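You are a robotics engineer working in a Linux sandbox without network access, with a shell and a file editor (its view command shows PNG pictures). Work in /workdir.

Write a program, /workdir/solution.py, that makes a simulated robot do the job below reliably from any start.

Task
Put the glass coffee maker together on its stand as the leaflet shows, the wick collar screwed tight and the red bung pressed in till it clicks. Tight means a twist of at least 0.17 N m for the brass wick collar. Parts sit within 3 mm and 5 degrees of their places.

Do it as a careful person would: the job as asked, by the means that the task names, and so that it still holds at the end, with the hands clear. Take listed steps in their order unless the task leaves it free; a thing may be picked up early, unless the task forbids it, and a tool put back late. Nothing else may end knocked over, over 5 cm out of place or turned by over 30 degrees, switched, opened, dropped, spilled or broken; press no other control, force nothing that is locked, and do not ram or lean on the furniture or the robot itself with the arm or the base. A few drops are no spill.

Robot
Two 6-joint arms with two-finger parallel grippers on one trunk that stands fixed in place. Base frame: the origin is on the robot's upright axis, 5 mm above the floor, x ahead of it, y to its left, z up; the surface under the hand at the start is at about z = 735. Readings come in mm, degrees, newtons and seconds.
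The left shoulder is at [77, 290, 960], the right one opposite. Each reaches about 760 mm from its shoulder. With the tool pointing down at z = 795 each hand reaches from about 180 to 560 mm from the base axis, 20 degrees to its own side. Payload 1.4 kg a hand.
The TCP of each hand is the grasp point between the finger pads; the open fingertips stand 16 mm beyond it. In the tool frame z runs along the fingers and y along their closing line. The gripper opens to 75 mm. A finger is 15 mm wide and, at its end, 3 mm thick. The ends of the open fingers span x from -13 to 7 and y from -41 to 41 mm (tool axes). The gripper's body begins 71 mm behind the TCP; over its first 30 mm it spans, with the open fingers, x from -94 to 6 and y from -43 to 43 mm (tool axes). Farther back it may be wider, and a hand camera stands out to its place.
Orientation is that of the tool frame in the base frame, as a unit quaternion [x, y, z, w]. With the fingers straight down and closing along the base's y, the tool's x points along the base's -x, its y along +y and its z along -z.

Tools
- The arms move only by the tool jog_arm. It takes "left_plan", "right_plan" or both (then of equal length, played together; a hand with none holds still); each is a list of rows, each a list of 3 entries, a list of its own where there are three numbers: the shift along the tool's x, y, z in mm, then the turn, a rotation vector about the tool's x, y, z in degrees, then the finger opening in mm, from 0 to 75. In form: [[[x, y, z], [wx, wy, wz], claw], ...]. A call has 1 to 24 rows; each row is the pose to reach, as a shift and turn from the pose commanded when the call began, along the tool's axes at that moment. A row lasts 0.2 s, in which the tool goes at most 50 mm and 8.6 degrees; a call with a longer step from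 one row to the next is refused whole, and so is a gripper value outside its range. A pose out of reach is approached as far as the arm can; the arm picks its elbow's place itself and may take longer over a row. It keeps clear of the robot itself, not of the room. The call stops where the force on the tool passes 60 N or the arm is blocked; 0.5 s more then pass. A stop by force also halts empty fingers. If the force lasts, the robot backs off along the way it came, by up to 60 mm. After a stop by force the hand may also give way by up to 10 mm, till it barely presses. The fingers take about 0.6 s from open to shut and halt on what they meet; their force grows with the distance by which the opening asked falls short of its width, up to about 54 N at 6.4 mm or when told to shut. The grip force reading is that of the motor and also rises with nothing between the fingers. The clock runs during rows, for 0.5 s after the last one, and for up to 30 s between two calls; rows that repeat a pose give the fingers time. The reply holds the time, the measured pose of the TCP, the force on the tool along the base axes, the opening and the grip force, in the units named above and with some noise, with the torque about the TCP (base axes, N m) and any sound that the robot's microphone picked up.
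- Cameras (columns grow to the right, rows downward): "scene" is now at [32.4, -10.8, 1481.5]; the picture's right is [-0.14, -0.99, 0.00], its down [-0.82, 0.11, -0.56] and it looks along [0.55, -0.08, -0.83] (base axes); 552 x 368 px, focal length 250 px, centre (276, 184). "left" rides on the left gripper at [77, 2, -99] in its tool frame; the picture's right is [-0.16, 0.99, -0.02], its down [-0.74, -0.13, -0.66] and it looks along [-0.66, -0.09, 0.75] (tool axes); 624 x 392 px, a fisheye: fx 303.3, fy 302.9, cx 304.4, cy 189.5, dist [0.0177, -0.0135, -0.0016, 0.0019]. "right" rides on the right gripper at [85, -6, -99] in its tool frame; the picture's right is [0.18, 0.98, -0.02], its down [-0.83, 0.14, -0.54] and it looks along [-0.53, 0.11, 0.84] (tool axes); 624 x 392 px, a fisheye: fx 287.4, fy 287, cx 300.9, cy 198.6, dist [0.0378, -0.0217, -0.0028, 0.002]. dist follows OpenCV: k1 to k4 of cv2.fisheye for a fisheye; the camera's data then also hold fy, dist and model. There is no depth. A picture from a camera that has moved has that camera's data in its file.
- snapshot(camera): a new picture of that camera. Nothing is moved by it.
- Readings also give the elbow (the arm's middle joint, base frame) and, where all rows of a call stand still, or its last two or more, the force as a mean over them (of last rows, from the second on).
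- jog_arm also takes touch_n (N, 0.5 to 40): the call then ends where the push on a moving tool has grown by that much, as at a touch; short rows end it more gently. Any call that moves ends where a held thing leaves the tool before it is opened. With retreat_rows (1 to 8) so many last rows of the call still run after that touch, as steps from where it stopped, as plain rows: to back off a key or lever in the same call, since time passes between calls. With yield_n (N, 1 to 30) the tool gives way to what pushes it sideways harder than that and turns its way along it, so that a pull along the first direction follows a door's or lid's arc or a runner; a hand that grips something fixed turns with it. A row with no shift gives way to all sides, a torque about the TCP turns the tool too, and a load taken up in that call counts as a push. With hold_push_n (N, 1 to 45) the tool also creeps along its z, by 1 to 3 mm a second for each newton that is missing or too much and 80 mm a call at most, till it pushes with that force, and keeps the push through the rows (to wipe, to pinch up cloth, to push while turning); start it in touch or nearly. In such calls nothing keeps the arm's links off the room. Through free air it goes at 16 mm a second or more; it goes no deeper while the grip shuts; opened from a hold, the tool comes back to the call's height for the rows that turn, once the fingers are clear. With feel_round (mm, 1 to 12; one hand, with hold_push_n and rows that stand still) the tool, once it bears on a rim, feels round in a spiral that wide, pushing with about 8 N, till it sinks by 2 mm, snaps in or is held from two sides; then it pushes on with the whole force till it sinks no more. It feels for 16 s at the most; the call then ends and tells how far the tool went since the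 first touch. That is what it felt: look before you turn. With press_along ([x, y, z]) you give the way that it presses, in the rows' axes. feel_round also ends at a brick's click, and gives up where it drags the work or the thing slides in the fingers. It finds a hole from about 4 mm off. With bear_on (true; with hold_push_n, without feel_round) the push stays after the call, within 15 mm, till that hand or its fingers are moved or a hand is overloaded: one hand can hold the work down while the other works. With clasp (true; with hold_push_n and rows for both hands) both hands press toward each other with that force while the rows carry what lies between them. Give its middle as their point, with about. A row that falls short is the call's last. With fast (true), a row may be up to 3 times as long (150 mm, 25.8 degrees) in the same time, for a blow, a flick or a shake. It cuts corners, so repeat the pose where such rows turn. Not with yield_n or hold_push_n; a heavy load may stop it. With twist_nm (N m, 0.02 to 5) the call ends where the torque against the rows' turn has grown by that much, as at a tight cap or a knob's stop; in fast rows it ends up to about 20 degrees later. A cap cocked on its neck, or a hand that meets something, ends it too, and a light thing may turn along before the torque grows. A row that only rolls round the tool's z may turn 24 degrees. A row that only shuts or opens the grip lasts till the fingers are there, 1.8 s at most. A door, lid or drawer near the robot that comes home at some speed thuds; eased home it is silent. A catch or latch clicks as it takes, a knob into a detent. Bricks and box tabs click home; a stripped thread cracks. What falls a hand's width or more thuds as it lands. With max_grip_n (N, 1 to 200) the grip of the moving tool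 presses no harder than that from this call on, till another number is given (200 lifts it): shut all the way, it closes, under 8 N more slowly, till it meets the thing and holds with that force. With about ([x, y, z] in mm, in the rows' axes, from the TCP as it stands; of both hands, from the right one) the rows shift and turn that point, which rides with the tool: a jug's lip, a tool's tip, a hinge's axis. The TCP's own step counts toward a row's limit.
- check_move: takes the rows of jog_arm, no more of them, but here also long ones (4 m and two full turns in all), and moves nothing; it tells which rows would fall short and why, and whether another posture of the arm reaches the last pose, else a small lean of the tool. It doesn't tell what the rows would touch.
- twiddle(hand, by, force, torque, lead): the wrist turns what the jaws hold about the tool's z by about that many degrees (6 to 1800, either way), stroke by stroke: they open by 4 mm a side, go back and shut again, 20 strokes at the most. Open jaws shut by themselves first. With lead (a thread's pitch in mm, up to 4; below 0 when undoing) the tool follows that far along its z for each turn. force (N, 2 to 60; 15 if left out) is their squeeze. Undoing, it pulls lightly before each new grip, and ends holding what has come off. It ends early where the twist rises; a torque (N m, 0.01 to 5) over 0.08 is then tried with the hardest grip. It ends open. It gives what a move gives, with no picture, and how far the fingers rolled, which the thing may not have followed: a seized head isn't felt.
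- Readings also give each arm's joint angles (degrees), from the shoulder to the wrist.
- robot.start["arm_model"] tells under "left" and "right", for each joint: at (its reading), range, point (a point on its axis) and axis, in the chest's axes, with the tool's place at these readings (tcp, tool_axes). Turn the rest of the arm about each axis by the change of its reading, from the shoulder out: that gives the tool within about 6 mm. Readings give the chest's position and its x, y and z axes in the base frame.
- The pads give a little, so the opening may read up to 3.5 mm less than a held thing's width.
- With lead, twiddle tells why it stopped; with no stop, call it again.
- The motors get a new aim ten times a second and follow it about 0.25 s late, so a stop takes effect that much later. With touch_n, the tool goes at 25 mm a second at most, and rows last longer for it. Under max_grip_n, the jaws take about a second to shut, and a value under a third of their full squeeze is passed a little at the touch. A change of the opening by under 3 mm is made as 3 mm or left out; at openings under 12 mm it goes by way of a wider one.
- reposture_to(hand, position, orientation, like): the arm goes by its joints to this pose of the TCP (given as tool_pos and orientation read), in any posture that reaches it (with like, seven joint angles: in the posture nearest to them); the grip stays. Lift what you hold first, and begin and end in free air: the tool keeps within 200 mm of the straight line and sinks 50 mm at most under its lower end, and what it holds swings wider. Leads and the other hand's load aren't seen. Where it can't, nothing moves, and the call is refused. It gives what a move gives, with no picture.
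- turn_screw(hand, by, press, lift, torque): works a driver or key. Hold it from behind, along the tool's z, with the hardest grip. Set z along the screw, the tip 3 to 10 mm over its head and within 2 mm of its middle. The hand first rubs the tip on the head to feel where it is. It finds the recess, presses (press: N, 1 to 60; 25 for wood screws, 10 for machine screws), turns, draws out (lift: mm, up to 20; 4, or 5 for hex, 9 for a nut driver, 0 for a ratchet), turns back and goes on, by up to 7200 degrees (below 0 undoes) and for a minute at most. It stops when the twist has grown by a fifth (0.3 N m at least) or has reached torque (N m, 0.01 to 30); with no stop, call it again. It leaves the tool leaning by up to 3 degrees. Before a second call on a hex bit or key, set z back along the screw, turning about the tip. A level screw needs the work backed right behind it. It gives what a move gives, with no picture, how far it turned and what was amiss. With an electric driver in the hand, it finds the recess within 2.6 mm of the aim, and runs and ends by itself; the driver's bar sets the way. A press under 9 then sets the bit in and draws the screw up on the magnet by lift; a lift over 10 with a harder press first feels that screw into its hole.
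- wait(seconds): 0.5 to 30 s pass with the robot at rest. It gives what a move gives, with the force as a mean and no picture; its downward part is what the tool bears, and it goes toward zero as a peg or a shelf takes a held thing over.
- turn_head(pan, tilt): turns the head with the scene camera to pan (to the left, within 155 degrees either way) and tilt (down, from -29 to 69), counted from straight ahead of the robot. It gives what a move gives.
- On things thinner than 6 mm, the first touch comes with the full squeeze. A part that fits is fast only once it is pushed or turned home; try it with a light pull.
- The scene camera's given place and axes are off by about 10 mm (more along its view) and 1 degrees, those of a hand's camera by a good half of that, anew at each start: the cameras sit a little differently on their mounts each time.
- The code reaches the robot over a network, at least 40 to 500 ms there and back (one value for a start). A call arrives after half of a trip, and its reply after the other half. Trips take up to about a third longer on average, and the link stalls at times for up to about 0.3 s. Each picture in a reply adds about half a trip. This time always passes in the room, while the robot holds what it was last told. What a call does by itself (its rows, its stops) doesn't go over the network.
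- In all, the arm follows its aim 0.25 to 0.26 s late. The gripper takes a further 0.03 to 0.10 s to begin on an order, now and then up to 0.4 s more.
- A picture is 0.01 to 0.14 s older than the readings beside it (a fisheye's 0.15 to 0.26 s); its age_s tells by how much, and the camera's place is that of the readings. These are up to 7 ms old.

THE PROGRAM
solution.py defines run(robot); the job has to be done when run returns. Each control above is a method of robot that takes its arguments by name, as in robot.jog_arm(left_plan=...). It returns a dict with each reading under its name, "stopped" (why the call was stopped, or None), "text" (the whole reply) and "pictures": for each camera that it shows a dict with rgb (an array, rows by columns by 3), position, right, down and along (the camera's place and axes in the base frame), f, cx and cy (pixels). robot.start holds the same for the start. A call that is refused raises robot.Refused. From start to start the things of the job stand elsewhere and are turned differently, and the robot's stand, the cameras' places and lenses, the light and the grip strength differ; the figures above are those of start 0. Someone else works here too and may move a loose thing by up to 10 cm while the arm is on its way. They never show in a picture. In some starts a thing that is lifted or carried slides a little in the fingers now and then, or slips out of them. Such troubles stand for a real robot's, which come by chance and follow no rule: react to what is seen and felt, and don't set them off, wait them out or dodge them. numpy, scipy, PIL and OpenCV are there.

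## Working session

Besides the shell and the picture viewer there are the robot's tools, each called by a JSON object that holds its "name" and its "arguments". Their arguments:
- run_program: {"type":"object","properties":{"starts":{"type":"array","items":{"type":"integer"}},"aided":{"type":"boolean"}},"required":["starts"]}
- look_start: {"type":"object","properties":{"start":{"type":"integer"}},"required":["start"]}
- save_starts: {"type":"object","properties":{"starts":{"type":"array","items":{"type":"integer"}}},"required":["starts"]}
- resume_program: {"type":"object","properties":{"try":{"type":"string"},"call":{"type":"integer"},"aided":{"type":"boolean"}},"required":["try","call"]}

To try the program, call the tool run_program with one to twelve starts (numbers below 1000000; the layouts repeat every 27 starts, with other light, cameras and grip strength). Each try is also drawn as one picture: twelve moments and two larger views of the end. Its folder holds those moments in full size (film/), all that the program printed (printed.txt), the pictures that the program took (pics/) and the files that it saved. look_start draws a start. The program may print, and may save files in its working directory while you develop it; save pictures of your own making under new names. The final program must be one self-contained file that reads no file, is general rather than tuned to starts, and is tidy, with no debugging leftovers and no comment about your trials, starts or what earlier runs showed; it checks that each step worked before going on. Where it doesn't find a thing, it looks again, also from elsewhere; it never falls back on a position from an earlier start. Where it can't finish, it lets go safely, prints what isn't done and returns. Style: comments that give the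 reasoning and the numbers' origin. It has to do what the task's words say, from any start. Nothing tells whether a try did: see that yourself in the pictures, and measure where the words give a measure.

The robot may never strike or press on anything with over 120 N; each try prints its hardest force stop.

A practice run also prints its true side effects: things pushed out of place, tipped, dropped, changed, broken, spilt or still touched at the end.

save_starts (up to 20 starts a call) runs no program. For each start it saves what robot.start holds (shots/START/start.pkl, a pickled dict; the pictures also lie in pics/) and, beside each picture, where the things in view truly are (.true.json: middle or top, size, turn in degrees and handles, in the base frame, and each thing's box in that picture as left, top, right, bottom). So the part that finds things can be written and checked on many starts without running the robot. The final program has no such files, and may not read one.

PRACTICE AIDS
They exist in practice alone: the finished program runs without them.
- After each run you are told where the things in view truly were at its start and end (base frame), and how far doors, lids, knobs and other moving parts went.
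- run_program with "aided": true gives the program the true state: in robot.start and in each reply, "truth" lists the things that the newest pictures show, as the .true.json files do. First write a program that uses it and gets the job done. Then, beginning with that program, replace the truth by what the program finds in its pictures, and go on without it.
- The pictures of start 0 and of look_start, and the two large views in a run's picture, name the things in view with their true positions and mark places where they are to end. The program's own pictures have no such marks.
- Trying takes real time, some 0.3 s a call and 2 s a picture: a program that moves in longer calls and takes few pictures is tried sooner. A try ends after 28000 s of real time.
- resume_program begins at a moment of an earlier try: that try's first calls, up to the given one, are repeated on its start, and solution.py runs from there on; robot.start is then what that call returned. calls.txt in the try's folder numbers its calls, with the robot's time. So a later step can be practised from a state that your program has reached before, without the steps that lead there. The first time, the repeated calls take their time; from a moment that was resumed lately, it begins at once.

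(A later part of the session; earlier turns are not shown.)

```bash
cd /workdir && cat src/55_search.py src/60_world.py src/70_rig.py
```

```text
# ------------------------------------------------------ searching the table

TABLE_AREA = ((220, -560), (720, 520))    # all of the table that the hands reach
CELL, PLOT = 2.0, 4.0                     # mm per cell of the maps of edges, and of those of colour
PLOTS = np.dstack(np.meshgrid(*(np.arange(*ends, PLOT) for ends in zip(*TABLE_AREA)), 0.0, indexing="ij"))
# The circles (radius, height) by which each part is first picked out.
MARKS = {"stand": [(37, 84), (30.5, 84)], "collar": [(15, 0), (15, 12.5)], "burner": [(26, 0), (26, 23.2), (10, 38)],
         "bung": [(22, 14.3), (22, 26.7), (8, 26.7)], "lid": [(38, 6.6), (38, 9.6)],
         "globe": [(44.3, 42.5), (21.2, 93), (21.2, 122.3), (17.7, 125)], "funnel": [(36.7, 199), (36.7, 207), (33, 207)],
         "lamp": [(26, 0), (26, 23.2), (15, 43)]}


class EdgeMaps:
    """The views laid onto level planes. At its own height a level circle is a circle in all of
    them and its edges add up; everything else lands somewhere different for each view."""

    def __init__(self, views, low, high):
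        self.views, self.low, self.layers = views, np.array(low, float), {}
        self.coarse = np.ceil((np.array(high) - low) / (8 * CELL)).astype(int)

    def layer(self, height):
        """Mean edge direction per cell as a complex number at twice its angle, so that its sign drops out."""
        if height not in self.layers:
            x, y = self.low[:, None, None] + CELL * (8 * np.indices(self.coarse) + 3.5)
            total, count, size = 0, 0, tuple(8 * self.coarse[::-1])
            for view in self.views:
                local = apply(inverse(view.T), np.dstack([x, y, np.full_like(x, height)]))
                pixels = cv2.resize(view.lens.project(local).astype(np.float32), size)
                seen = cv2.erode(cv2.remap(view.open.astype(np.float32), pixels, None, cv2.INTER_NEAREST), np.ones((3, 3)))
                colour = cv2.transform(sample(view.smooth, pixels), CHANNELS)
                gradient = cv2.Sobel(colour, -1, 0, 1, scale=0.125) + 1j * cv2.Sobel(colour, -1, 1, 0, scale=0.125)
                doubled = np.einsum("ijk,ijk->ij", gradient, gradient)
                total, count = total + seen * doubled / (np.abs(doubled) + FAINT_EDGE ** 2), count + seen
            self.layers[height] = total / (count + 0.1 * len(self.views))
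        return self.layers[height]

    def score(self, name, foot):
        """How well the part's circles show round each cell, from 0 to 1."""
        total = 0
        for radius, height in MARKS[name]:
            offsets = np.arange(-(radius // CELL) - 3, radius // CELL + 4) * CELL
            place = offsets[:, None] + 1j * offsets
            ring = np.exp(-0.5 * ((np.abs(place) - radius) / 1.2) ** 2)
            kernel = ring * np.exp(2j * np.angle(place)) / ring.sum()
            layer = self.layer(3 * round((foot + height) / 3))
            total = total + cv2.filter2D(layer.real, -1, kernel.real) + cv2.filter2D(layer.imag, -1, kernel.imag)
        return total / len(MARKS[name])

    def peaks(self, name, feet, count):
        """The best (score, position) pairs for a part whose foot is at one of these heights."""
        scores = np.array([self.score(name, foot) for foot in feet])
        best = scores.max(0)
        cells = np.argwhere(best == ndimage.maximum_filter(best, 9))
        cells = cells[np.argsort(-best[tuple(cells.T)])[:count]]
        return [(float(best[i, j]), np.r_[self.low + CELL * np.array([i, j]), feet[scores[:, i, j].argmax()]]) for i, j in cells]


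def cover(views, table, top, known):
    """For each plot, the share of the views in which it shows neither the bare table nor one of the
    known (shape, pose) pairs. The table's colour is taken from the plots marked in top."""
    points, total, count = PLOTS + (table + 7) * UP, np.zeros(top.shape), 0.2 + 0.04 * len(views)
    for view in views:
        hidden = np.zeros(view.rgb.shape[:2], np.uint8)
        for shape, T in known:
            outline = apply(T, shape.edges(apply(inverse(T), view.T[:3, 3]), 4.0)[0])
            outline = view.pixels(outline[view.sees(outline)]).astype(np.int32)
            if len(outline):
                cv2.fillConvexPoly(hidden, cv2.convexHull(outline), 1)
        pixels = view.pixels(points)
        seen = view.sees(points) & (sample(cv2.dilate(hidden, np.ones((9, 9))), pixels) == 0)
        if (seen & top).sum() > 100:
            colour = sample(view.smooth, pixels)
            # Grain and soft shadows stay under 0.06 on this scale, the dullest part is over 0.12.
            odd = np.linalg.norm((colour / np.median(colour[seen & top], 0) - 1) @ CHANNELS.T * [0.5, 1, 1], axis=-1)
            total, count = total + seen * np.clip(odd / 0.06 - 1, 0, 1), count + seen
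    return total / count


# --------------------------------------------------------- room and planning

class Trouble(Exception):
    """A step that did not work out."""


STRAY = 100.0    # how far someone else may move a loose thing


@lru_cache(maxsize=None)
def gripper_points(width):
    """Points over the fingers and the gripper's body (tool axes)."""
    points = []
    for z in (14.2, 10, 5, 0, -6, -13.5, -21, -30, -38, -47, -57, -66):
        far = np.interp(z, *FINGER_FAR_EDGE)
        for x in np.linspace(far, 6, int((6 - far) / 9) + 2):
            for y in (np.interp(z, *FINGER_SPLAY), np.interp(z, *FINGER_THICKNESS)):
                points += [(x, width / 2 + y, z), (x, -width / 2 - y, z)]
    body = np.stack(np.meshgrid(np.linspace(-94, 6, 9), np.linspace(-44, 44, 8), [-71, -86, -101]), -1).reshape(-1, 3)
    on_surface = (body[:, 2] == -71) | (np.abs(body[:, 1]) == 44) | (np.abs(body[:, 0] + 44) == 50)
    return np.vstack([points, body[on_surface]])


@lru_cache(maxsize=None)
def gripper_tree(width):
    return cKDTree(gripper_points(width))


def arm_balls(model, T, pivots):
    """Balls (centres, radii) round the camera, its bracket, the wrist and the forearm, sized from pictures."""
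    camera = model.camera()
    housing = apply(camera, [0, 0, -10])
    hand = [housing] + [(x, housing[1] * x / 70, -110) for x in (15, 30, 45, 60)] + [(-44, 0, -125), (-44, 0, -160)]
    forearm = np.linspace(pivots[3], pivots[2], 6)
    # The fifth joint's motor stands out 50 mm from its pivot, away from where the wrist's axes cross.
    wrist = [(pivots[3] + pivots[4]) / 2, pivots[4] + 25 * unit(pivots[4] - apply(T, [-44, 0, -166]))]
    return np.vstack([apply(T, hand), wrist, forearm]), np.array([16] + [8] * 4 + [38] * 4 + [48] * 6)


class World:
    """Where things are believed to be."""

    def __init__(self):
        # Until the table has been seen, everything below this height counts as taken: the tallest
        # part, the funnel in its rack, stands 207 mm above a table at about 735.
        self.table = 960.0
        self.top = None        # which plots are the table's free top
        self.places = {}       # pose of each part that is not in a hand
        self.loose = set()     # the parts that stand free on the table
        self.fixtures = []     # (shape, pose) of what only has to be kept clear of, such as the rack's board
        self.clutter = None    # points seen on other things, such as the leaflet

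    def in_rack(self, name):
        """Whether a thing is one of the rack's posts or stands in one."""
        return any(np.linalg.norm((self.places[name] - self.places[post])[:2, 3]) < 15 for post in RACK_POSTS.values())

    def obstacles(self, ignore=()):
        return [(SHAPES[name], T) for name, T in self.places.items() if name not in ignore] + self.fixtures

    def clearance(self, points, radii=0.0, ignore=(), wary=False):
        """Least distance from these balls to anything but the things named; if wary, also to
        wherever a loose part may have been moved."""
        # The trunk and the shoulders, as large as check_move shows the robot to take them.
        room = np.minimum(box_distance(points, [0, 0, 0], [175, 400, 850]), box_distance(np.abs(points), [60, 300, 0], [70, 70, 990], 70))
        if "table" not in ignore:
            room = np.minimum(room, points[:, 2] - self.table)
        if self.clutter is not None:    # a thing may reach 30 mm beyond the features on it
            room = np.minimum(room, self.clutter.query(points, distance_upper_bound=150)[0] - 30)
        for name in self.loose if wary else ():
            aside = np.hypot(*(points - self.places[name][:3, 3])[:, :2].T) - SHAPES[name].radius - STRAY
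            room = np.minimum(room, np.maximum(aside, points[:, 2] - self.table - SHAPES[name].height))
        least = (room - radii).min()
        for shape, T in self.obstacles(ignore):
            local = apply(inverse(T), points)
            rough = np.maximum(np.hypot(local[:, 0], local[:, 1]) - shape.radius, local[:, 2] - shape.height) - radii
            near = rough < least
            if near.any():
                least = min(least, (shape.distance(local[near]) - np.broadcast_to(radii, near.shape)[near]).min())
        return float(least)


# ------------------------------------------------------------------- moving

OPEN = 75.0
ROWS = 24       # the most that a call takes
MARGIN = 22.0   # kept from things on the way: fast moves trail and cut corners by up to 15 mm
GUARD = 18.0    # the robot stops an arm about this far short of the other
# From how the joints trail their aims, in free air and when bearing on the table: the springs
# (80 and 10 N m a radian, here per degree) and the degrees that friction holds each joint back.
STIFFNESS = np.radians([80, 80, 80, 10, 10, 10])
FRICTION = np.array([0.11, 0.2, 0.13, 0.19, 0.16, 0.14])
# A fading tremor of the aims leaves each joint where it would be without friction. With these
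# signs the joints' swings all but cancel at the tool.
TREMOR = FRICTION * [1, 1, -1, 1, 1, -1]


class Dropped(Trouble):
    def __init__(self, name, hand):
        super().__init__(f"the {name} slipped out of the {hand} hand")
        self.name, self.hand = name, hand


class Rig:
    """The robot as calibrated: where its hands truly are, and how to bring them somewhere."""

    def __init__(self, robot, world):
        self.robot, self.world, self.reply = robot, world, robot.start
        self.models = {hand: ArmModel(robot.start, hand) for hand in HANDS}
        self.motors = {hand: self.models[hand].read_joints(robot.start) for hand in HANDS}
        self.aim = dict(self.motors)
        self.aim_unsure = dict.fromkeys(HANDS, False)
        # Per joint: the backlash taken up, and what the aim is ahead for friction and for the load.
        self.play, self.drag, self.bias = ({hand: np.zeros(6) for hand in HANDS} for _ in range(3))
        self.opening = dict.fromkeys(HANDS, OPEN)    # as last ordered
        self.loads = {}                              # per hand, the held part's name and pose in the tool frame
        self.span = {}                               # per hand, the opening that was read on that part
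        self.barred = {hand: [] for hand in HANDS}   # postures in which the robot would not go on
        self.heard = ""

    def call(self, name, **arguments):
        self.reply = getattr(self.robot, name)(**arguments)
        for hand in HANDS:
            motors = self.models[hand].read_joints(self.reply)
            self.play[hand] = np.clip(self.play[hand] + motors - self.motors[hand], -BACKLASH, BACKLASH)
            self.motors[hand] = motors
        self.heard += f" {self.reply.get('heard') or ''}"
        return self.reply

    def joints(self, hand):
        return self.motors[hand] - self.play[hand]

    def tool(self, hand):
        return self.models[hand].true_chain(self.joints(hand))[0]

    def held(self, hand):
        """Pose of the part in the hand."""
        return self.tool(hand) @ self.loads[hand][1]

    def width(self, hand):
        return self.reply[hand + "_width"]

    def look(self, hand):
        self.call("wait", seconds=0.5)    # a picture is up to 0.26 s old, so the arm must have been still
        picture, model = self.robot.snapshot(camera=hand)["pictures"][hand], self.models[hand]
        # The camera's place is given more finely than the joints' angles.
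        self.motors[hand] = model.invert(camera_pose(picture) @ inverse(model.mount), self.motors[hand])
        return View(hand, picture, self.models, {h: self.joints(h) for h in HANDS}, {h: self.width(h) for h in HANDS}, self.loads)

    # ---- what is free

    def solve(self, hand, T, guess=None, slack=3.0):
        """Motor angles for a true pose that keep off the joints' limits, or None."""
        model = self.models[hand]
        if guess is None:
            # Elbow up, arm turned toward the target, wrist rolled to the hand's heading.
            azimuth = bearing(T[:3, 3] - model.base)
            guess = [azimuth * model.axes[0][2], 35, 95, 0, 90, np.clip(wrap(hand_yaw(T) - azimuth), -100, 100)]
        joints = model.solve(T, guess)
        return joints if joints is not None and model.slack(joints) >= slack else None

    def clearance(self, hand, joints, width=None, touching=(), wary=False, bare=False):
        """Least distance of the arm and, unless bare, its load from the room and the other arm.

        The fingers and the load may come as near as they like to the things named in touching.
        """
        T, pivots, _ = self.models[hand].true_chain(joints)
        points = gripper_points(round(self.width(hand) if width is None else width))
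        fingers, body = points[points[:, 2] > -70], points[points[:, 2] <= -70]
        if hand in self.loads and not bare:
            name, grip = self.loads[hand]
            fingers = np.vstack([fingers, apply(grip, SHAPES[name].surface)])
        centres, radii = arm_balls(self.models[hand], T, pivots)
        groups = ((apply(T, fingers), 0.0, touching), (np.vstack([centres, apply(T, body)]), np.r_[radii, np.zeros(len(body))], ()))
        gaps = [self.arm_gap(OTHER[hand], points, radii) - GUARD for points, radii, _ in groups if OTHER[hand] not in touching]
        gaps += [4 * np.abs(joints - barred).max() - 10 for barred in self.barred[hand]]    # free again from 8 degrees off
        return min(gaps + [self.world.clearance(*group, wary) for group in groups])

    def arm_gap(self, hand, points, radii):
        """Least distance from some balls to an arm and to what it holds."""
        T, pivots, _ = self.models[hand].true_chain(self.motors[hand])
        centres, sizes = arm_balls(self.models[hand], T, pivots)
        gaps = (np.linalg.norm(points[:, None] - centres, axis=-1) - sizes).min(1)
        gaps = np.minimum(gaps, gripper_tree(round(self.width(hand))).query(apply(inverse(T), points), distance_upper_bound=200)[0] - 3)
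        if hand in self.loads:
            name, grip = self.loads[hand]
            gaps = np.minimum(gaps, SHAPES[name].distance(apply(inverse(T @ grip), points)))
        return float((gaps - radii).min())

    def route(self, hand, goal):
        """Postures that lead to the goal: straight if that is free, else over and behind things."""
        start, model = self.motors[hand], self.models[hand]
        ends = np.array([model.true_chain(joints)[0][:3, 3] for joints in (start, goal)])
        tight = np.array([self.clearance(hand, joints) for joints in (start, goal)])
        tight = tight - 0.3 * np.abs(tight) - 1

        def is_free(first, last, wary=False):
            # The margin asked for grows with the distance from the ends, where it may be tight.
            sweep = np.abs(np.radians(last - first)) @ [700, 700, 500, 300, 220, 130]    # mm that any point moves at most
            share = 0.0
            while share < 1:
                joints = first + share * (last - first)
                room = self.clearance(hand, joints, wary=wary)
                if room < min(MARGIN, *(tight + 0.15 * np.linalg.norm(ends - model.true_chain(joints)[0][:3, 3], axis=1))):
                    return False
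                share += np.clip(room - MARGIN / 2, 8.0, 80.0) / max(sweep, 1e-6)
            return True

        def detours(joints):
            T = model.true_chain(joints)[0]
            back = unit((model.base - T[:3, 3]) * [1, 1, 0])
            for up, behind in ((50, 0), (0, 60), (70, 60), (130, 20), (0, 150), (130, 110), (220, 40), (220, 140), (320, 80), (320, 200)):
                via = self.solve(hand, shifted(T, up * UP + behind * back), joints)
                if via is not None and is_free(joints, via):
                    yield via

        if is_free(start, goal, wary=np.linalg.norm(ends[1] - ends[0]) > 40):
            return [goal]
        ways = [[a, b, goal] for a, b in product([start, *detours(start)], [goal, *detours(goal)])]
        ways.sort(key=lambda way: np.abs(np.diff([start] + way, axis=0))[:, :4].sum())
        way = next((way for wary in (True, False) for way in ways if is_free(way[0], way[1], wary)), None)
        return way or self.explore(model, start, goal, is_free)

    @staticmethod
    def explore(model, start, goal, is_free):
        """A way out of a tight corner: trees of random free steps grow from both ends till they see each other."""
        random, trees = np.random.default_rng(0), ([[start]], [[goal]])
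        for n in range(600):
            tree, other = trees[n % 2], trees[1 - n % 2]
            target = tree[0][0] + random.normal(size=6) * [30, 25, 30, 30, 30, 20]
            branch = min(tree, key=lambda branch: np.linalg.norm(branch[-1] - target))
            joints = branch[-1] + 25 * unit(target - branch[-1])
            if model.slack(joints) > 3 and is_free(joints, branch[-1]):
                tree.append(branch + [joints])
                partner = min(other, key=lambda branch: np.linalg.norm(branch[-1] - joints))
                if is_free(joints, partner[-1]):
                    return (tree[-1] + partner[::-1])[::(-1) ** n][1:]
        return None

    # ---- moves

    def jog(self, hand, aims, **options):
        """Send postures as rows; False if the robot stopped. Rows count from the last aim, so that is kept track of."""
        model = self.models[hand]
        for first in range(0, len(aims), ROWS):
            origin, batch = inverse(model.chain(self.aim[hand])[0]), aims[first:first + ROWS]
            steps = [origin @ model.chain(aim)[0] for aim in batch]
            rows = [[T[:3, 3].tolist(), turn_of(T[:3, :3]).tolist(), self.opening[hand]] for T in steps]
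            reply = self.call("jog_arm", **{hand + "_plan": rows}, **options)
            stopped = reply["stopped"] or any("out of reach" in key for key in reply)
            # After a stop the robot has put its aim about where the arm is.
            self.aim[hand] = self.motors[hand] if stopped else batch[-1]
            self.aim_unsure[hand] |= bool(stopped)
            self.feel_loads()
            if stopped:
                return False
        return True

    def feel_loads(self):
        for hand in list(self.loads):
            if self.width(hand) < self.span[hand] - 5:
                name, grip = self.loads.pop(hand)
                self.world.places[name], self.bias[hand] = self.tool(hand) @ grip, np.zeros(6)
                raise Dropped(name, hand)

    def sweep(self, hand, aims, pace):
        """Rows through these aims at so many mm each (a fifth as many degrees), easing in and out if fast."""
        marks = np.vstack([aims[:1]] + [np.linspace(a, b, int(np.abs(b - a).max() / 3) + 2)[1:] for a, b in zip(aims[:-1], aims[1:])])
        poses = [self.models[hand].chain(mark)[0] for mark in marks]
        length = np.cumsum([0] + [max(distance, 5 * angle, 1e-6) for distance, angle in map(apart, poses[:-1], poses[1:])])
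        weights = np.ones(int(length[-1] / pace) + 1)
        if pace > 12 and length[-1] > 12:
            weights = np.r_[0.4, weights, 0.4]
        along = np.cumsum(weights) / weights.sum() * length[-1]
        return list(np.stack([np.interp(along, length, angles) for angles in marks.T], 1))

    def lead(self, hand, postures):
        """Aims that bring the motors to these postures: each joint's is ahead by what its friction takes."""
        aims, last = [], self.motors[hand]
        for posture in postures:
            self.drag[hand] = np.where(np.abs(posture - last) > 0.05, FRICTION * np.sign(posture - last), self.drag[hand])
            aims.append(posture + self.bias[hand] + self.drag[hand])
            last = posture
        return aims

    def adapt(self, hand):
        """In free air, what the arm is still off its aim comes from its load: allow for it from now on."""
        if self.aim_unsure[hand]:
            self.aim[hand], self.aim_unsure[hand] = self.motors[hand] + self.bias[hand] + self.drag[hand], False
        model = self.models[hand]
        lag = model.chain(self.motors[hand])[0][:3, 3] - model.chain(self.aim[hand] - self.drag[hand])[0][:3, 3]
        if lag[2] > 9 or np.hypot(*lag[:2]) > 14 - 0.7 * min(lag[2], 0):    # no part's weight does that
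            self.relax(hand)
            raise Trouble(f"the {hand} hand has met something")
        # Every move ends some 0.15 degrees off by chance, so a small surprise counts for little.
        surprise = self.aim[hand] - self.motors[hand] - self.drag[hand] - self.bias[hand]
        self.bias[hand] = self.bias[hand] + np.clip(np.abs(surprise).max(), 0.35, 0.9) * surprise

    def relax(self, hand):
        """Put the aim where the arm is: a load then rests on its support, and the hand stays put when it lets go."""
        self.bias[hand], self.drag[hand] = np.zeros(6), np.zeros(6)
        self.jog(hand, self.sweep(hand, np.array([self.aim[hand], self.motors[hand]]), 6))

    def travel(self, hand, goal):
        """Bring the arm to a posture by a free way."""
        way = None if goal is None else self.route(hand, goal)
        if way is None:
            raise Trouble(f"no free way for the {hand} arm")
        for postures in (way, [goal]):    # once more if the load has turned out to be other than allowed for
            aims, pace = [self.aim[hand]] + self.lead(hand, postures), 24 if hand in self.loads else 38
            if not self.jog(hand, [row for leg in zip(aims[:-1], aims[1:]) for row in self.sweep(hand, np.array(leg), pace)]):
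                break
            self.adapt(hand)
            if np.abs(self.motors[hand] - goal).max() < 4:
                return
        self.barred[hand].append(self.motors[hand])
        raise Trouble(f"the {hand} arm did not get through")

    def follow(self, hand, poses, pace, force=(0, 0, 0), point=(0, 0, 0), **options):
        """Go through true poses while bearing with a force at a point of the tool frame.

        The joints are springs of very unlike stiffness, so an aim straight beyond the point would
        push askew. Each joint's aim is instead ahead by just the torque that the force asks of it.
        """
        postures, torques = [self.motors[hand]], []
        for target in poses:
            joints = self.solve(hand, target, postures[-1], slack=-3)
            if joints is None:
                raise Trouble(f"out of the {hand} arm's reach")
            T, pivots, axes = self.models[hand].true_chain(joints)
            postures.append(joints + self.play[hand])
            torques.append(np.cross(axes, apply(T, point) - pivots) @ force / 1000)
        aims = np.array(self.lead(hand, postures[1:])) + np.array(torques) / STIFFNESS
        return self.jog(hand, self.sweep(hand, np.vstack([self.aim[hand], aims]), pace), **options)

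    def move(self, hand, target, pace=10.0, free=True):
        """Go straight to a true pose; free says that nothing is touched there."""
        start = self.tool(hand)
        distance, angle = apart(start, target)
        count = int(max(distance / 10, angle / 5)) + 1
        if not self.follow(hand, [between(start, target, (n + 1) / count) for n in range(count)], pace):
            raise Trouble(f"the {hand} hand was stopped")
        if free:
            self.adapt(hand)

    def lift(self, hand, target):
        """Raise the held part to a pose of the tool, pulling along its axis with just the force that it takes.

        A wrist that is left to sag under that force drags the part along, or jams it in its seat.
        """
        start, point = self.tool(hand), apply(self.loads[hand][1], SHAPES[self.loads[hand][0]].height / 2 * UP)
        height, risen, short, force = max(target[2, 3] - start[2, 3], 4), 0.0, np.inf, 0.0
        for _ in range(40):
            goal = min(risen + (4 if short > 2.5 else 20), height)
            self.follow(hand, [between(start, target, goal / height)], 5, force * UP, point)
            risen = self.tool(hand)[2, 3] - start[2, 3]
            if risen > height - 3:
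                return self.adapt(hand)
            short = goal - risen
            force = min(force + np.clip(short / 5, -1, 1), 20)    # the arm gives about 5 mm a newton
        self.relax(hand)
        raise Trouble(f"the {self.loads[hand][0]} does not come up")

    def ease(self, hand, target, rows=2):
        """A move of some millimetres, spread over so many rows, and freed of friction by the tremor."""
        joints = self.solve(hand, target, self.motors[hand], slack=-3)
        if joints is None:
            raise Trouble(f"out of the {hand} arm's reach")
        row = np.arange(1, rows + 6)[:, None]
        share, swing = np.minimum(row / rows, 1), (-1) ** row * np.interp(row, [1, rows + 4, rows + 5], [2.2, 0.8, 0])
        self.jog(hand, list((1 - share) * self.aim[hand] + share * (joints + self.bias[hand]) + swing * TREMOR))
        self.drag[hand], self.play[hand] = np.zeros(6), np.zeros(6)

    def settle(self, hand, target, tolerance=1.2, point=(0, 0, 0)):
        """Bring a point of the tool frame to its place in free air; each try lands within about a millimetre."""
        for attempt in range(6):
            miss = np.linalg.norm((apply(self.tool(hand), point) - apply(target, point)) * [1, 1, 0.6])
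            if miss < tolerance * (1 + 0.15 * attempt):
                return
            if miss > 8:
                self.move(hand, target, pace=6)
            else:
                self.ease(hand, target)
                self.adapt(hand)

    def back_off(self, hand):
        """Get clear of things: a load straight up, an empty hand back along its fingers."""
        for _ in range(7 if hand in self.loads else 3):
            T = self.tool(hand)
            T = shifted(T, 20 * (UP if hand in self.loads else -T[:3, 2]))
            if self.clearance(hand, self.motors[hand], touching=HANDS) > 15 or self.solve(hand, T, self.motors[hand]) is None:
                return
            self.move(hand, T, pace=5, free=False)

    def grip(self, hand, opening, **options):
        """Order an opening, wait for the fingers and return the width that they reach."""
        self.opening[hand] = float(opening)
        self.jog(hand, [self.aim[hand]] * 4, **options)
        return self.width(hand)
```

```bash
cd /workdir && cat src/80_sight.py
```

```text
# ------------------------------------------------------------------ looking

# The left hand's poses (x, y, z, yaw, pitch; mirrored for the right) from which the table is first
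# seen. They stay above everything, and vary every joint so that its offset shows.
SURVEY = [(300, 470, 1030, -35, 20), (250, 330, 1030, -5, 5), (400, 380, 1030, -35, 20), (380, 300, 1090, -30, 60),
          (330, 230, 1120, -10, 30), (500, 200, 1040, -25, 35), (520, 50, 1070, 10, 55), (400, 100, 1030, 15, 20),
          (330, 0, 1040, -65, 20), (270, 130, 1030, -20, 10), (260, 220, 1030, 25, 12)]
REST = (250, 450, 1020, -10, 25)                 # out of the other arm's way, off the table
LOADED_REST = (400, 400, 1040, 0)                # the same for a hand whose pitch is set by its load
TABLE_HEIGHTS = np.arange(708, 765, 3)           # 735, give or take the robot's stand and the calibration
CLEAR_SIGHT = unit([-0.33, 0.0, 0.94])    # the middle of what a hand's camera sees past its fingertips (tool axes)
BENT_ELBOW = 48.0                         # a straighter arm's camera may be 15 mm from where it is reckoned
HAND_ROOM = 110.0                         # the gripper's body and its camera reach this far from the fingertips
GOOD_SHARE, ENOUGH_EDGES = 0.33, 25       # a part in place shows half of its edges or more, a bare table a tenth
SURE_SHARE = 0.45                         # the best of many wrong guesses comes to about 0.3


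def is_good(fit):
    return fit.share >= GOOD_SHARE and fit.count >= ENOUGH_EDGES


def merit(fit):
    return fit.share * min(fit.count, 100)


def preferred(fits):
    """The first of some fits, unless a later one, which strays farther from what was expected, is clearly better."""
    return max(fits, key=lambda fit: (fit.share + 0.05 * (fit is fits[0])) * (fit.count >= ENOUGH_EDGES))


def hand_pose(hand, x, y, z, yaw, pitch):
    return pose([x, y * SIDE[hand], z], hand_axes(yaw * SIDE[hand], pitch))


def middle(name, T):
    return apply(T, [0, 0, SHAPES[name].height / 2])


def nearest_views(views, point, count):
    seeing = [view for view in views if view.sees(point[None])[0]]
    return sorted(seeing, key=lambda view: np.linalg.norm(view.T[:3, 3] - point))[:count]


class Sight:
    """Finding the parts, and measuring them with the hands' cameras."""

    def __init__(self, rig):
        self.rig, self.world = rig, rig.world
        self.random = np.random.default_rng(0)    # so that a look that is repeated is from a little elsewhere
        self.toured = False

    def sighting(self, view, name, frame=BASE):
        held = [(SHAPES[part], view.hands[hand] @ grip) for hand, (part, grip) in view.loads.items() if part != name]
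        through = ["funnel"] if name == "rod" else []    # the rod shows well through the glass
        return view, frame, self.world.obstacles([name] + through) + held

    def fit(self, name, start, spread, views):
        return fit_shape(SHAPES[name], start, spread, [self.sighting(view, name) for view in views], middle(name, BASE))

    def rest(self, hand):
        """Bring a hand out of the way; what it holds stays upright."""
        rig = self.rig
        place = (*LOADED_REST, np.clip(grip_pitch(rig.loads[hand][1]), 0, 90)) if hand in rig.loads else REST
        target = hand_pose(hand, *place)
        if apart(rig.tool(hand), target)[0] > 30:
            rig.travel(hand, rig.solve(hand, target))

    def step_back(self):
        for hand in HANDS:
            self.rest(hand)

    def visit(self, hand, joints):
        """The view from a posture, in a list that is empty if the arm cannot get there."""
        if joints is None or self.rig.clearance(hand, joints) < 10:
            return []
        try:
            self.rig.travel(hand, joints)
        except Dropped:
            raise
        except Trouble:
            return []
        return [self.rig.look(hand)]

    # ---- the first look

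    def tour(self):
        """Views from all the survey's poses, one arm after the other."""
        views, places = [], SURVEY + self.toured * self.random.normal(size=np.shape(SURVEY)) * [15, 15, 4, 6, 5]
        self.toured = True
        self.step_back()
        for hand in (hand for hand in HANDS if hand not in self.rig.loads):
            for place in places:
                views += self.visit(hand, self.rig.solve(hand, hand_pose(hand, *place), slack=0))
            self.rest(hand)
        return views

    def survey(self):
        rig = self.rig
        for hand in HANDS:
            start = rig.tool(hand)[:3, 3]
            rig.move(hand, pose([*start[:2], max(start[2], 1020)], hand_axes(0, 20)), pace=25)
        views = self.tour()
        try:
            self.find_parts(views, self.calibrate(views))
        except Trouble:
            self.world.places = {}    # none of it can be trusted
            raise

    def calibrate(self, views):
        """Returns the points of the room that were seen."""
        models = self.rig.models
        mounts = {hand: fit_mount(models[hand], [view for view in views if view.name == hand]) for hand in HANDS}
        for hand in HANDS:
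            models[hand].error[CAMERA] = mounts[hand][0]
        for view in views:
            view.place()
            view.mask_gripper()
        points, sightings = adjust_bundle(models, views, mounts)
        if min(sightings.values()) < 150 or min(mount[2] for mount in mounts.values()) < 0.6:
            raise Trouble("the cameras could not be calibrated")
        return points

    def find_parts(self, views, points):
        world, maps = self.world, EdgeMaps(views, *TABLE_AREA)
        # A part also answers to another's circles, but less well than that one does itself.
        found, names = {}, [name for name in MARKS if name != "lamp"]
        peaks = [(*peak, name) for name in names for peak in maps.peaks(name, TABLE_HEIGHTS, 4)]
        for score, place, name in sorted(peaks, key=lambda peak: -peak[0]):
            if score > 0.25 and name not in found and all(np.linalg.norm(place - other) > 40 for other in found.values()):
                found[name] = place
        if not {"stand", "funnel"} <= set(found):
            raise Trouble("cannot find the stand and the rack")
        found["funnel"][2] += RACK_FOOT["funnel"]
        world.places = {name: pose(place) for name, place in found.items()}

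        def best_of(name, starts, spread):
            fits = [self.fit(name, T, spread, nearest_views(views, middle(name, T), 5)) for T in starts]
            world.places[name] = max(fits, key=merit).T

        def refine(rise):
            for name, T in list(world.places.items()):
                fit = self.fit(name, T, [2, 2, rise, 0, 0, 2 * (name == "stand")], nearest_views(views, middle(name, T), 10))
                world.places[name] = fit.T
                if not is_good(fit):
                    del world.places[name]
                    if name in ("stand", *RACK_POSTS):
                        raise Trouble(f"cannot find the {name}")

        best_of("stand", [spun(world.places["stand"], yaw) for yaw in range(0, 360, 15)], [1, 1, 1.5, 0, 0, 6])
        best_of("rod", [pose(found["funnel"] + RACK_SPAN * heading(yaw)) for yaw in range(0, 360, 10)], [6, 6, 2, 0, 0, 0])
        refine(3)
        points = apply(self.level(), points)
        for view in views:
            view.place()
        refine(0.3)
        self.map_room(views, points)
        for name in sorted(set(names) - set(world.places)):    # it may lie on another face
            fit = self.find_fallen(name, views)
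            if not is_good(fit):
                raise Trouble(f"cannot find the {name}")
            world.places[name] = fit.T
        world.loose = set(names) - set(RACK_POSTS)

    def map_room(self, views, points):
        """Note the rack, the table's free top and what else stands there."""
        world = self.world
        feet = {post: np.r_[world.places[name][:2, 3], world.table] for name, post in RACK_POSTS.items()}
        world.places.update({post: pose(foot) for post, foot in feet.items()})
        world.fixtures = [(RACK_BOARD, pose(sum(feet.values()) / 2))]
        covered = cover(views, world.table, np.abs(PLOTS[..., 0] - 450) < 150, world.obstacles()) > 0.4
        world.top = ~ndimage.binary_dilation(ndimage.binary_opening(covered, np.ones((3, 3))), iterations=2)
        # What else stands on the table shows as features in company; a lone one is a false match.
        points = points[(points[:, 2] > world.table + 60) & (np.abs(points[:, :2]).max(1) < 950)]
        points = points[[min(world.clearance(point[None]), *(self.rig.arm_gap(hand, point[None], 40) for hand in HANDS)) > 25
                         for point in points]]
        points = points[cKDTree(points).query(points, 4)[0][:, 3] < 50]
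        world.clutter = cKDTree(points) if len(points) else None

    def level(self):
        """The features leave a common tilt of both arms open; the parts' feet, on a level table, settle it."""
        world = self.world
        feet = np.array([T[:3, 3] - RACK_FOOT.get(name, 0) * UP for name, T in world.places.items()])
        centre = feet.mean(0)
        slope = np.linalg.lstsq(feet[:, :2] - centre[:2], feet[:, 2] - centre[2], rcond=None)[0]
        R = turn(np.degrees([-slope[1], slope[0], 0]))
        change = pose(centre - R @ centre, R)
        for model in self.rig.models.values():
            footing = change @ model.footing()
            model.error[FOOTING] = np.r_[apply(footing, model.points[0]) - model.points[0], turn_of(footing[:3, :3])[:2]]
        world.table = centre[2]
        for name, T in world.places.items():
            world.places[name] = pose([*T[:2, 3], world.table + RACK_FOOT.get(name, 0)], T[:3, :3])
        return change

    # ---- keeping track

    def viewpoints(self, hand, points, count, pitches, distances, through):
        """Postures in which the hand's camera sees the points, and from sides that together tell their depth."""
        rig, model, centre = self.rig, self.rig.models[hand], points[0]
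        other, radial, found = OTHER[hand], bearing(centre - model.base), []
        for yaw, pitch in list(product(range(-75, 76, 15), pitches)) + self.random.uniform(-1, 1, 2) * [7, 4]:
            R = hand_axes(radial + yaw, pitch)
            for distance in distances:
                eye = centre - distance * R @ CLEAR_SIGHT
                joints = rig.solve(hand, pose(eye - R @ model.camera()[:3, 3], R), slack=5)
                if joints is None or joints[2] < BENT_ELBOW or rig.clearance(hand, joints, OPEN, wary=True) < MARGIN + 8:
                    continue
                lines = np.linspace(points, np.broadcast_to(eye, np.shape(points)), 30)[3:].reshape(-1, 3)
                if (rig.arm_gap(other, lines[len(lines) // 4:], 0.0) > 8
                        and self.world.clearance(lines, 0.0, ("table", *through)) > 8):
                    across = np.eye(3) - np.outer(R @ CLEAR_SIGHT, R @ CLEAR_SIGHT)
                    found.append((joints, (across + 0.02 * np.eye(3)) / distance ** 2))
                    break

        def blur(chosen):
            return np.trace(np.linalg.inv(sum(found[n][1] for n in chosen)))

        chosen = list(min(combinations(range(len(found)), min(count, len(found), 2)), key=blur)) if found else []
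        while len(chosen) < min(count, len(found)):
            chosen.append(min(set(range(len(found))) - set(chosen), key=lambda n: blur(chosen + [n])))
        return [found[n][0] for n in chosen]

    def watch(self, hand, points, count=2, pitches=(25, 40, 55, 68), distances=(190, 225, 265, 320), through=()):
        """Views of some points by a hand, aimed at the first of them if the hand is empty."""
        if hand in self.rig.loads:
            return [self.rig.look(hand)]
        if self.rig.opening[hand] != OPEN:
            self.rig.grip(hand, OPEN)
        views = []
        for stretch in (1.0, 1.0, 1.5):    # a posture that the robot refuses is not chosen again
            postures = self.viewpoints(hand, points, count, pitches, stretch * np.array(distances), through)
            postures.sort(key=lambda joints: np.abs(joints - self.rig.motors[hand])[:3].sum())
            views += [view for joints in postures for view in self.visit(hand, joints)]
            if len(views) >= 2:
                break
        return views

    def refit(self, name, views):
        """Fit a part near where it is believed to be."""
        T = self.world.places[name]
        tilt = 3.0 if lean(T) > 5 else 0.0 if name in self.world.loose or name == "stand" else 1.0
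        spread = [max(1.5, tilt), tilt, tilt, 1.0 * (name == "stand")]
        return preferred([self.fit(name, T, [aside, aside, *spread], views) for aside in (2.5, 6)])

    def confirm(self, name, views):
        """Whether the views show the part about where it is believed to be; if so its place is refined."""
        fit = self.refit(name, views)
        if is_good(fit):
            self.world.places[name] = fit.T
        return is_good(fit)

    def watcher(self, point):
        """The empty hand that is nearest to a point."""
        return min(HANDS, key=lambda hand: (hand in self.rig.loads, np.linalg.norm(point - self.rig.models[hand].base)))

    def check(self, name, hand=None):
        """Make sure of a part's place in new views. False if it had moved."""
        was = self.world.places[name]
        views = self.watch(hand or self.watcher(was[:3, 3]), [middle(name, was)], through=(name, "funnel", "globe", "tube"))
        if not self.confirm(name, views):
            askew = self.fit(name, was, [6, 6, 4, 8, 8, 0], views)
            if was[2, 3] > self.world.table + 8 and is_good(askew) and askew.share > SURE_SHARE:
                self.world.places[name] = askew.T
            else:
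                self.search(name)
        return apart(was, self.world.places[name])[0] < 10

    def review(self, hand, point, but=None):
        """Before a hand goes down to a point: check the things that may have been moved into its way. False if one had."""
        rig, world, posture = self.rig, self.world, self.rig.motors[hand]
        near = [name for name in sorted(world.loose - {but}) if point[2] - 60 < world.table + SHAPES[name].height
                and np.linalg.norm((world.places[name][:3, 3] - point)[:2]) < STRAY + SHAPES[name].radius + HAND_ROOM]
        views = [rig.look(hand), rig.look(OTHER[hand])] if near else []
        for name in near:
            # What is out of both cameras' sight is worth a look of its own only if it is tall enough to be upset.
            fit = self.refit(name, views)
            if not is_good(fit) and (fit.count >= ENOUGH_EDGES or SHAPES[name].height > 60) and not self.check(name, OTHER[hand]):
                return False
        self.rest(OTHER[hand])
        if np.abs(rig.motors[hand] - posture).max() > 2:
            rig.travel(hand, posture)
        return True

    def refresh(self):
        """Step back and check everything that someone may have moved."""
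        self.step_back()
        views = [self.rig.look(hand) for hand in HANDS]
        for name in sorted(self.world.loose | {"stand"} & set(self.world.places)):
            if not is_good(self.refit(name, views)):
                self.check(name)
                self.step_back()

    def search(self, name):
        """Look for a part that is no longer where it was: round that place first, then everywhere."""
        world, shape, was = self.world, SHAPES[name], self.world.places[name]
        last = np.r_[was[:2, 3], world.table]
        # Until it is found, all the room where it may be is kept clear of.
        world.fixtures.append((cylinder(STRAY + shape.radius, shape.height), pose(last)))
        try:
            for hand in HANDS:
                self.rise(hand, world.table + shape.height + 60)
            self.rest(OTHER[self.watcher(last)])
            views = self.watch(self.watcher(last), [last + 140 * UP], 4, (5, 15, 25), (200, 260), tuple(world.places))
        finally:
            world.fixtures.pop()
        world.loose |= {name} - {"stand"}
        for area in ((last[:2] - 170, last[:2] + 170), TABLE_AREA):
            views += self.tour() if area is TABLE_AREA else []
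            fit = self.pick_out(name, views, area)
            if fit.share < 0.6 and RESTS[name]:    # a part on its head has many of its edges where an upright one would
                fit = max(fit, self.find_fallen(name, views), key=merit)
            if is_good(fit) and fit.share > SURE_SHARE:
                break
        world.places[name] = was
        if not is_good(fit):
            raise Trouble(f"cannot find the {name} again")
        carried = {part for part in world.places if name == "stand" and part not in world.loose and not world.in_rack(part)}
        for part in carried | {name}:
            world.places[part] = fit.T @ inverse(was) @ world.places[part]

    def pick_out(self, name, views, area):
        """The best fit of a part that stands somewhere in an area of the table."""
        world, fits = self.world, [Fit(BASE, 0.0, 0)]
        yaws = bearing(world.places[name][:3, 0]) + (np.arange(-45, 46, 15) if name == "stand" else np.zeros(1))
        for score, place in EdgeMaps(views, *area).peaks(name, [world.table], 5) if views and name in MARKS else ():
            others = [other for other in world.loose - {name} if apart(world.places[other], pose(place))[0] < 25]
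            if score > 0.2 and not others:
                near = nearest_views(views, middle(name, pose(place)), 6)
                fits += [self.fit(name, spun(pose(place), yaw), [2, 2, 1.5, 0, 0, 6 * (name == "stand")], near) for yaw in yaws]
        return max(fits, key=merit)

    def find_fallen(self, name, views):
        """The best fit of a part, in any way that it can lie, where something unknown covers the table."""
        world, fits = self.world, [Fit(BASE, 0.0, 0)]
        gaps = ndimage.label(~world.top)[0]
        area = world.top | (np.bincount(gaps.ravel())[gaps] < (100 / PLOT) ** 2)    # so small a gap may be the part itself
        covered = area & (cover(views, world.table, world.top, world.obstacles([name])) > 0.6)
        patches, count = ndimage.label(ndimage.binary_opening(covered, np.ones((2, 2))))
        for patch in sorted((PLOTS[patches == n + 1] for n in range(count)), key=len)[:-4:-1]:
            spot = patch.mean(0) + world.table * UP
            if len(patch) > 12 and max(fits, key=merit).share < SURE_SHARE:
                world.places[name] = resting(name, spot, RESTS[name][0])
                near = self.watch(self.watcher(spot), [spot + 15 * UP], 3, (10, 25, 40, 55), through=(name,))
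                near += nearest_views(views, spot, 4 - len(near))
                for tilt in RESTS[name]:
                    # The spread, in the part's own axes, is wide only along the table.
                    level, lies = 2 + 7 * np.abs(heading(tilt)), 0 < tilt < 180
                    spread = [level[0], 9, level[1], 7 * lies, 2 * lies, 0]
                    fits += [self.fit(name, resting(name, spot, tilt, yaw), spread, near) for yaw in range(0, 360, 20 if lies else 360)]
                world.places[name] = max(fits, key=merit).T
                fits.append(self.refit(name, near))
        return max(fits, key=merit)

    def rise(self, hand, height):
        """Lift a hand that is lower than this, drawing it in as far as its reach asks."""
        rig, T = self.rig, self.rig.tool(hand)
        back = unit((rig.models[hand].base - T[:3, 3]) * [1, 1, 0])
        targets = [shifted(T, (height - T[2, 3]) * UP + behind * back) for behind in (0, 30, 60, 100)]
        target = next((target for target in targets if rig.solve(hand, target, rig.motors[hand]) is not None), None)
        if T[2, 3] < height and target is not None:
            rig.move(hand, target, pace=15)

    def measure_grip(self, hand):
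        """Measure the held part in the hand's own picture: it can slide along the pads and swivel between them."""
        (name, grip), view, pads = self.rig.loads[hand], self.rig.look(hand), np.array([0.0, 0.0, 5.0])

        def fit(start, spread=(4, 0.4, 4, 0.5, 7, 0)):
            return fit_shape(SHAPES[name], start, spread, [self.sighting(view, name, view.hands[hand])], apply(inverse(start), pads))

        best = preferred([fit(grip, (1, 0.4, 1, 0.4, 1, 0)), fit(grip)])
        if best.share < SURE_SHARE + 0.05:    # it may have slid as far as its top
            slid = [shifted(grip, -slide * view.hands[hand][2, :3])
                    for slide in np.arange(0, SHAPES[name].height - apply(inverse(grip), pads)[2] + 8, 8)]
            starts = [moved(T, [0, 0, 0, 0, swivel, 0], apply(inverse(T), pads)) for T in slid for swivel in (-14, 0, 14)]
            best = preferred([best, *(other for other in map(fit, starts) if other.share > SURE_SHARE)])
        if is_good(best):
            self.rig.loads[hand] = name, best.T

    def relate(self, name, start, spread, seat, views, pivot):
        """Fit a part in views that also show the mouth of its seat, which they are first lined up on.

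        What is wrong with a camera's pose moves both parts alike in its picture, and drops out.
        """
        mouth, place, anchored = Upper(SHAPES[seat.host], seat.mouth), self.world.places[seat.host], []
        for view in views:
            sighting, ray = [self.sighting(view, seat.host)], unit(apply(place, mouth.height / 2 * UP) - view.T[:3, 3])
            # The wide search counts only across the view, since one picture says little of depth.
            shift = (fit_shape(mouth, place, [6, 6, 6, 0, 0, 0], sighting).T - place)[:3, 3]
            anchor = preferred([fit_shape(mouth, T, [3, 3, 3, 0, 0, 0], sighting) for T in (place, shifted(place, shift - shift @ ray * ray))])
            if is_good(anchor):
                anchored.append((anchor.share * anchor.count, self.sighting(view, name, anchor.T @ inverse(place))))
        sightings = [sighting for _, sighting in sorted(anchored, key=lambda entry: entry[0])]
        fit = fit_shape(SHAPES[name], start, spread, sightings, pivot)
        if fit.share < SURE_SHARE:    # the view that shows least of the mouth may be lined up wrongly
            fit = preferred([fit, fit_shape(SHAPES[name], start, spread, sightings[1:], pivot)])
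        return fit
```

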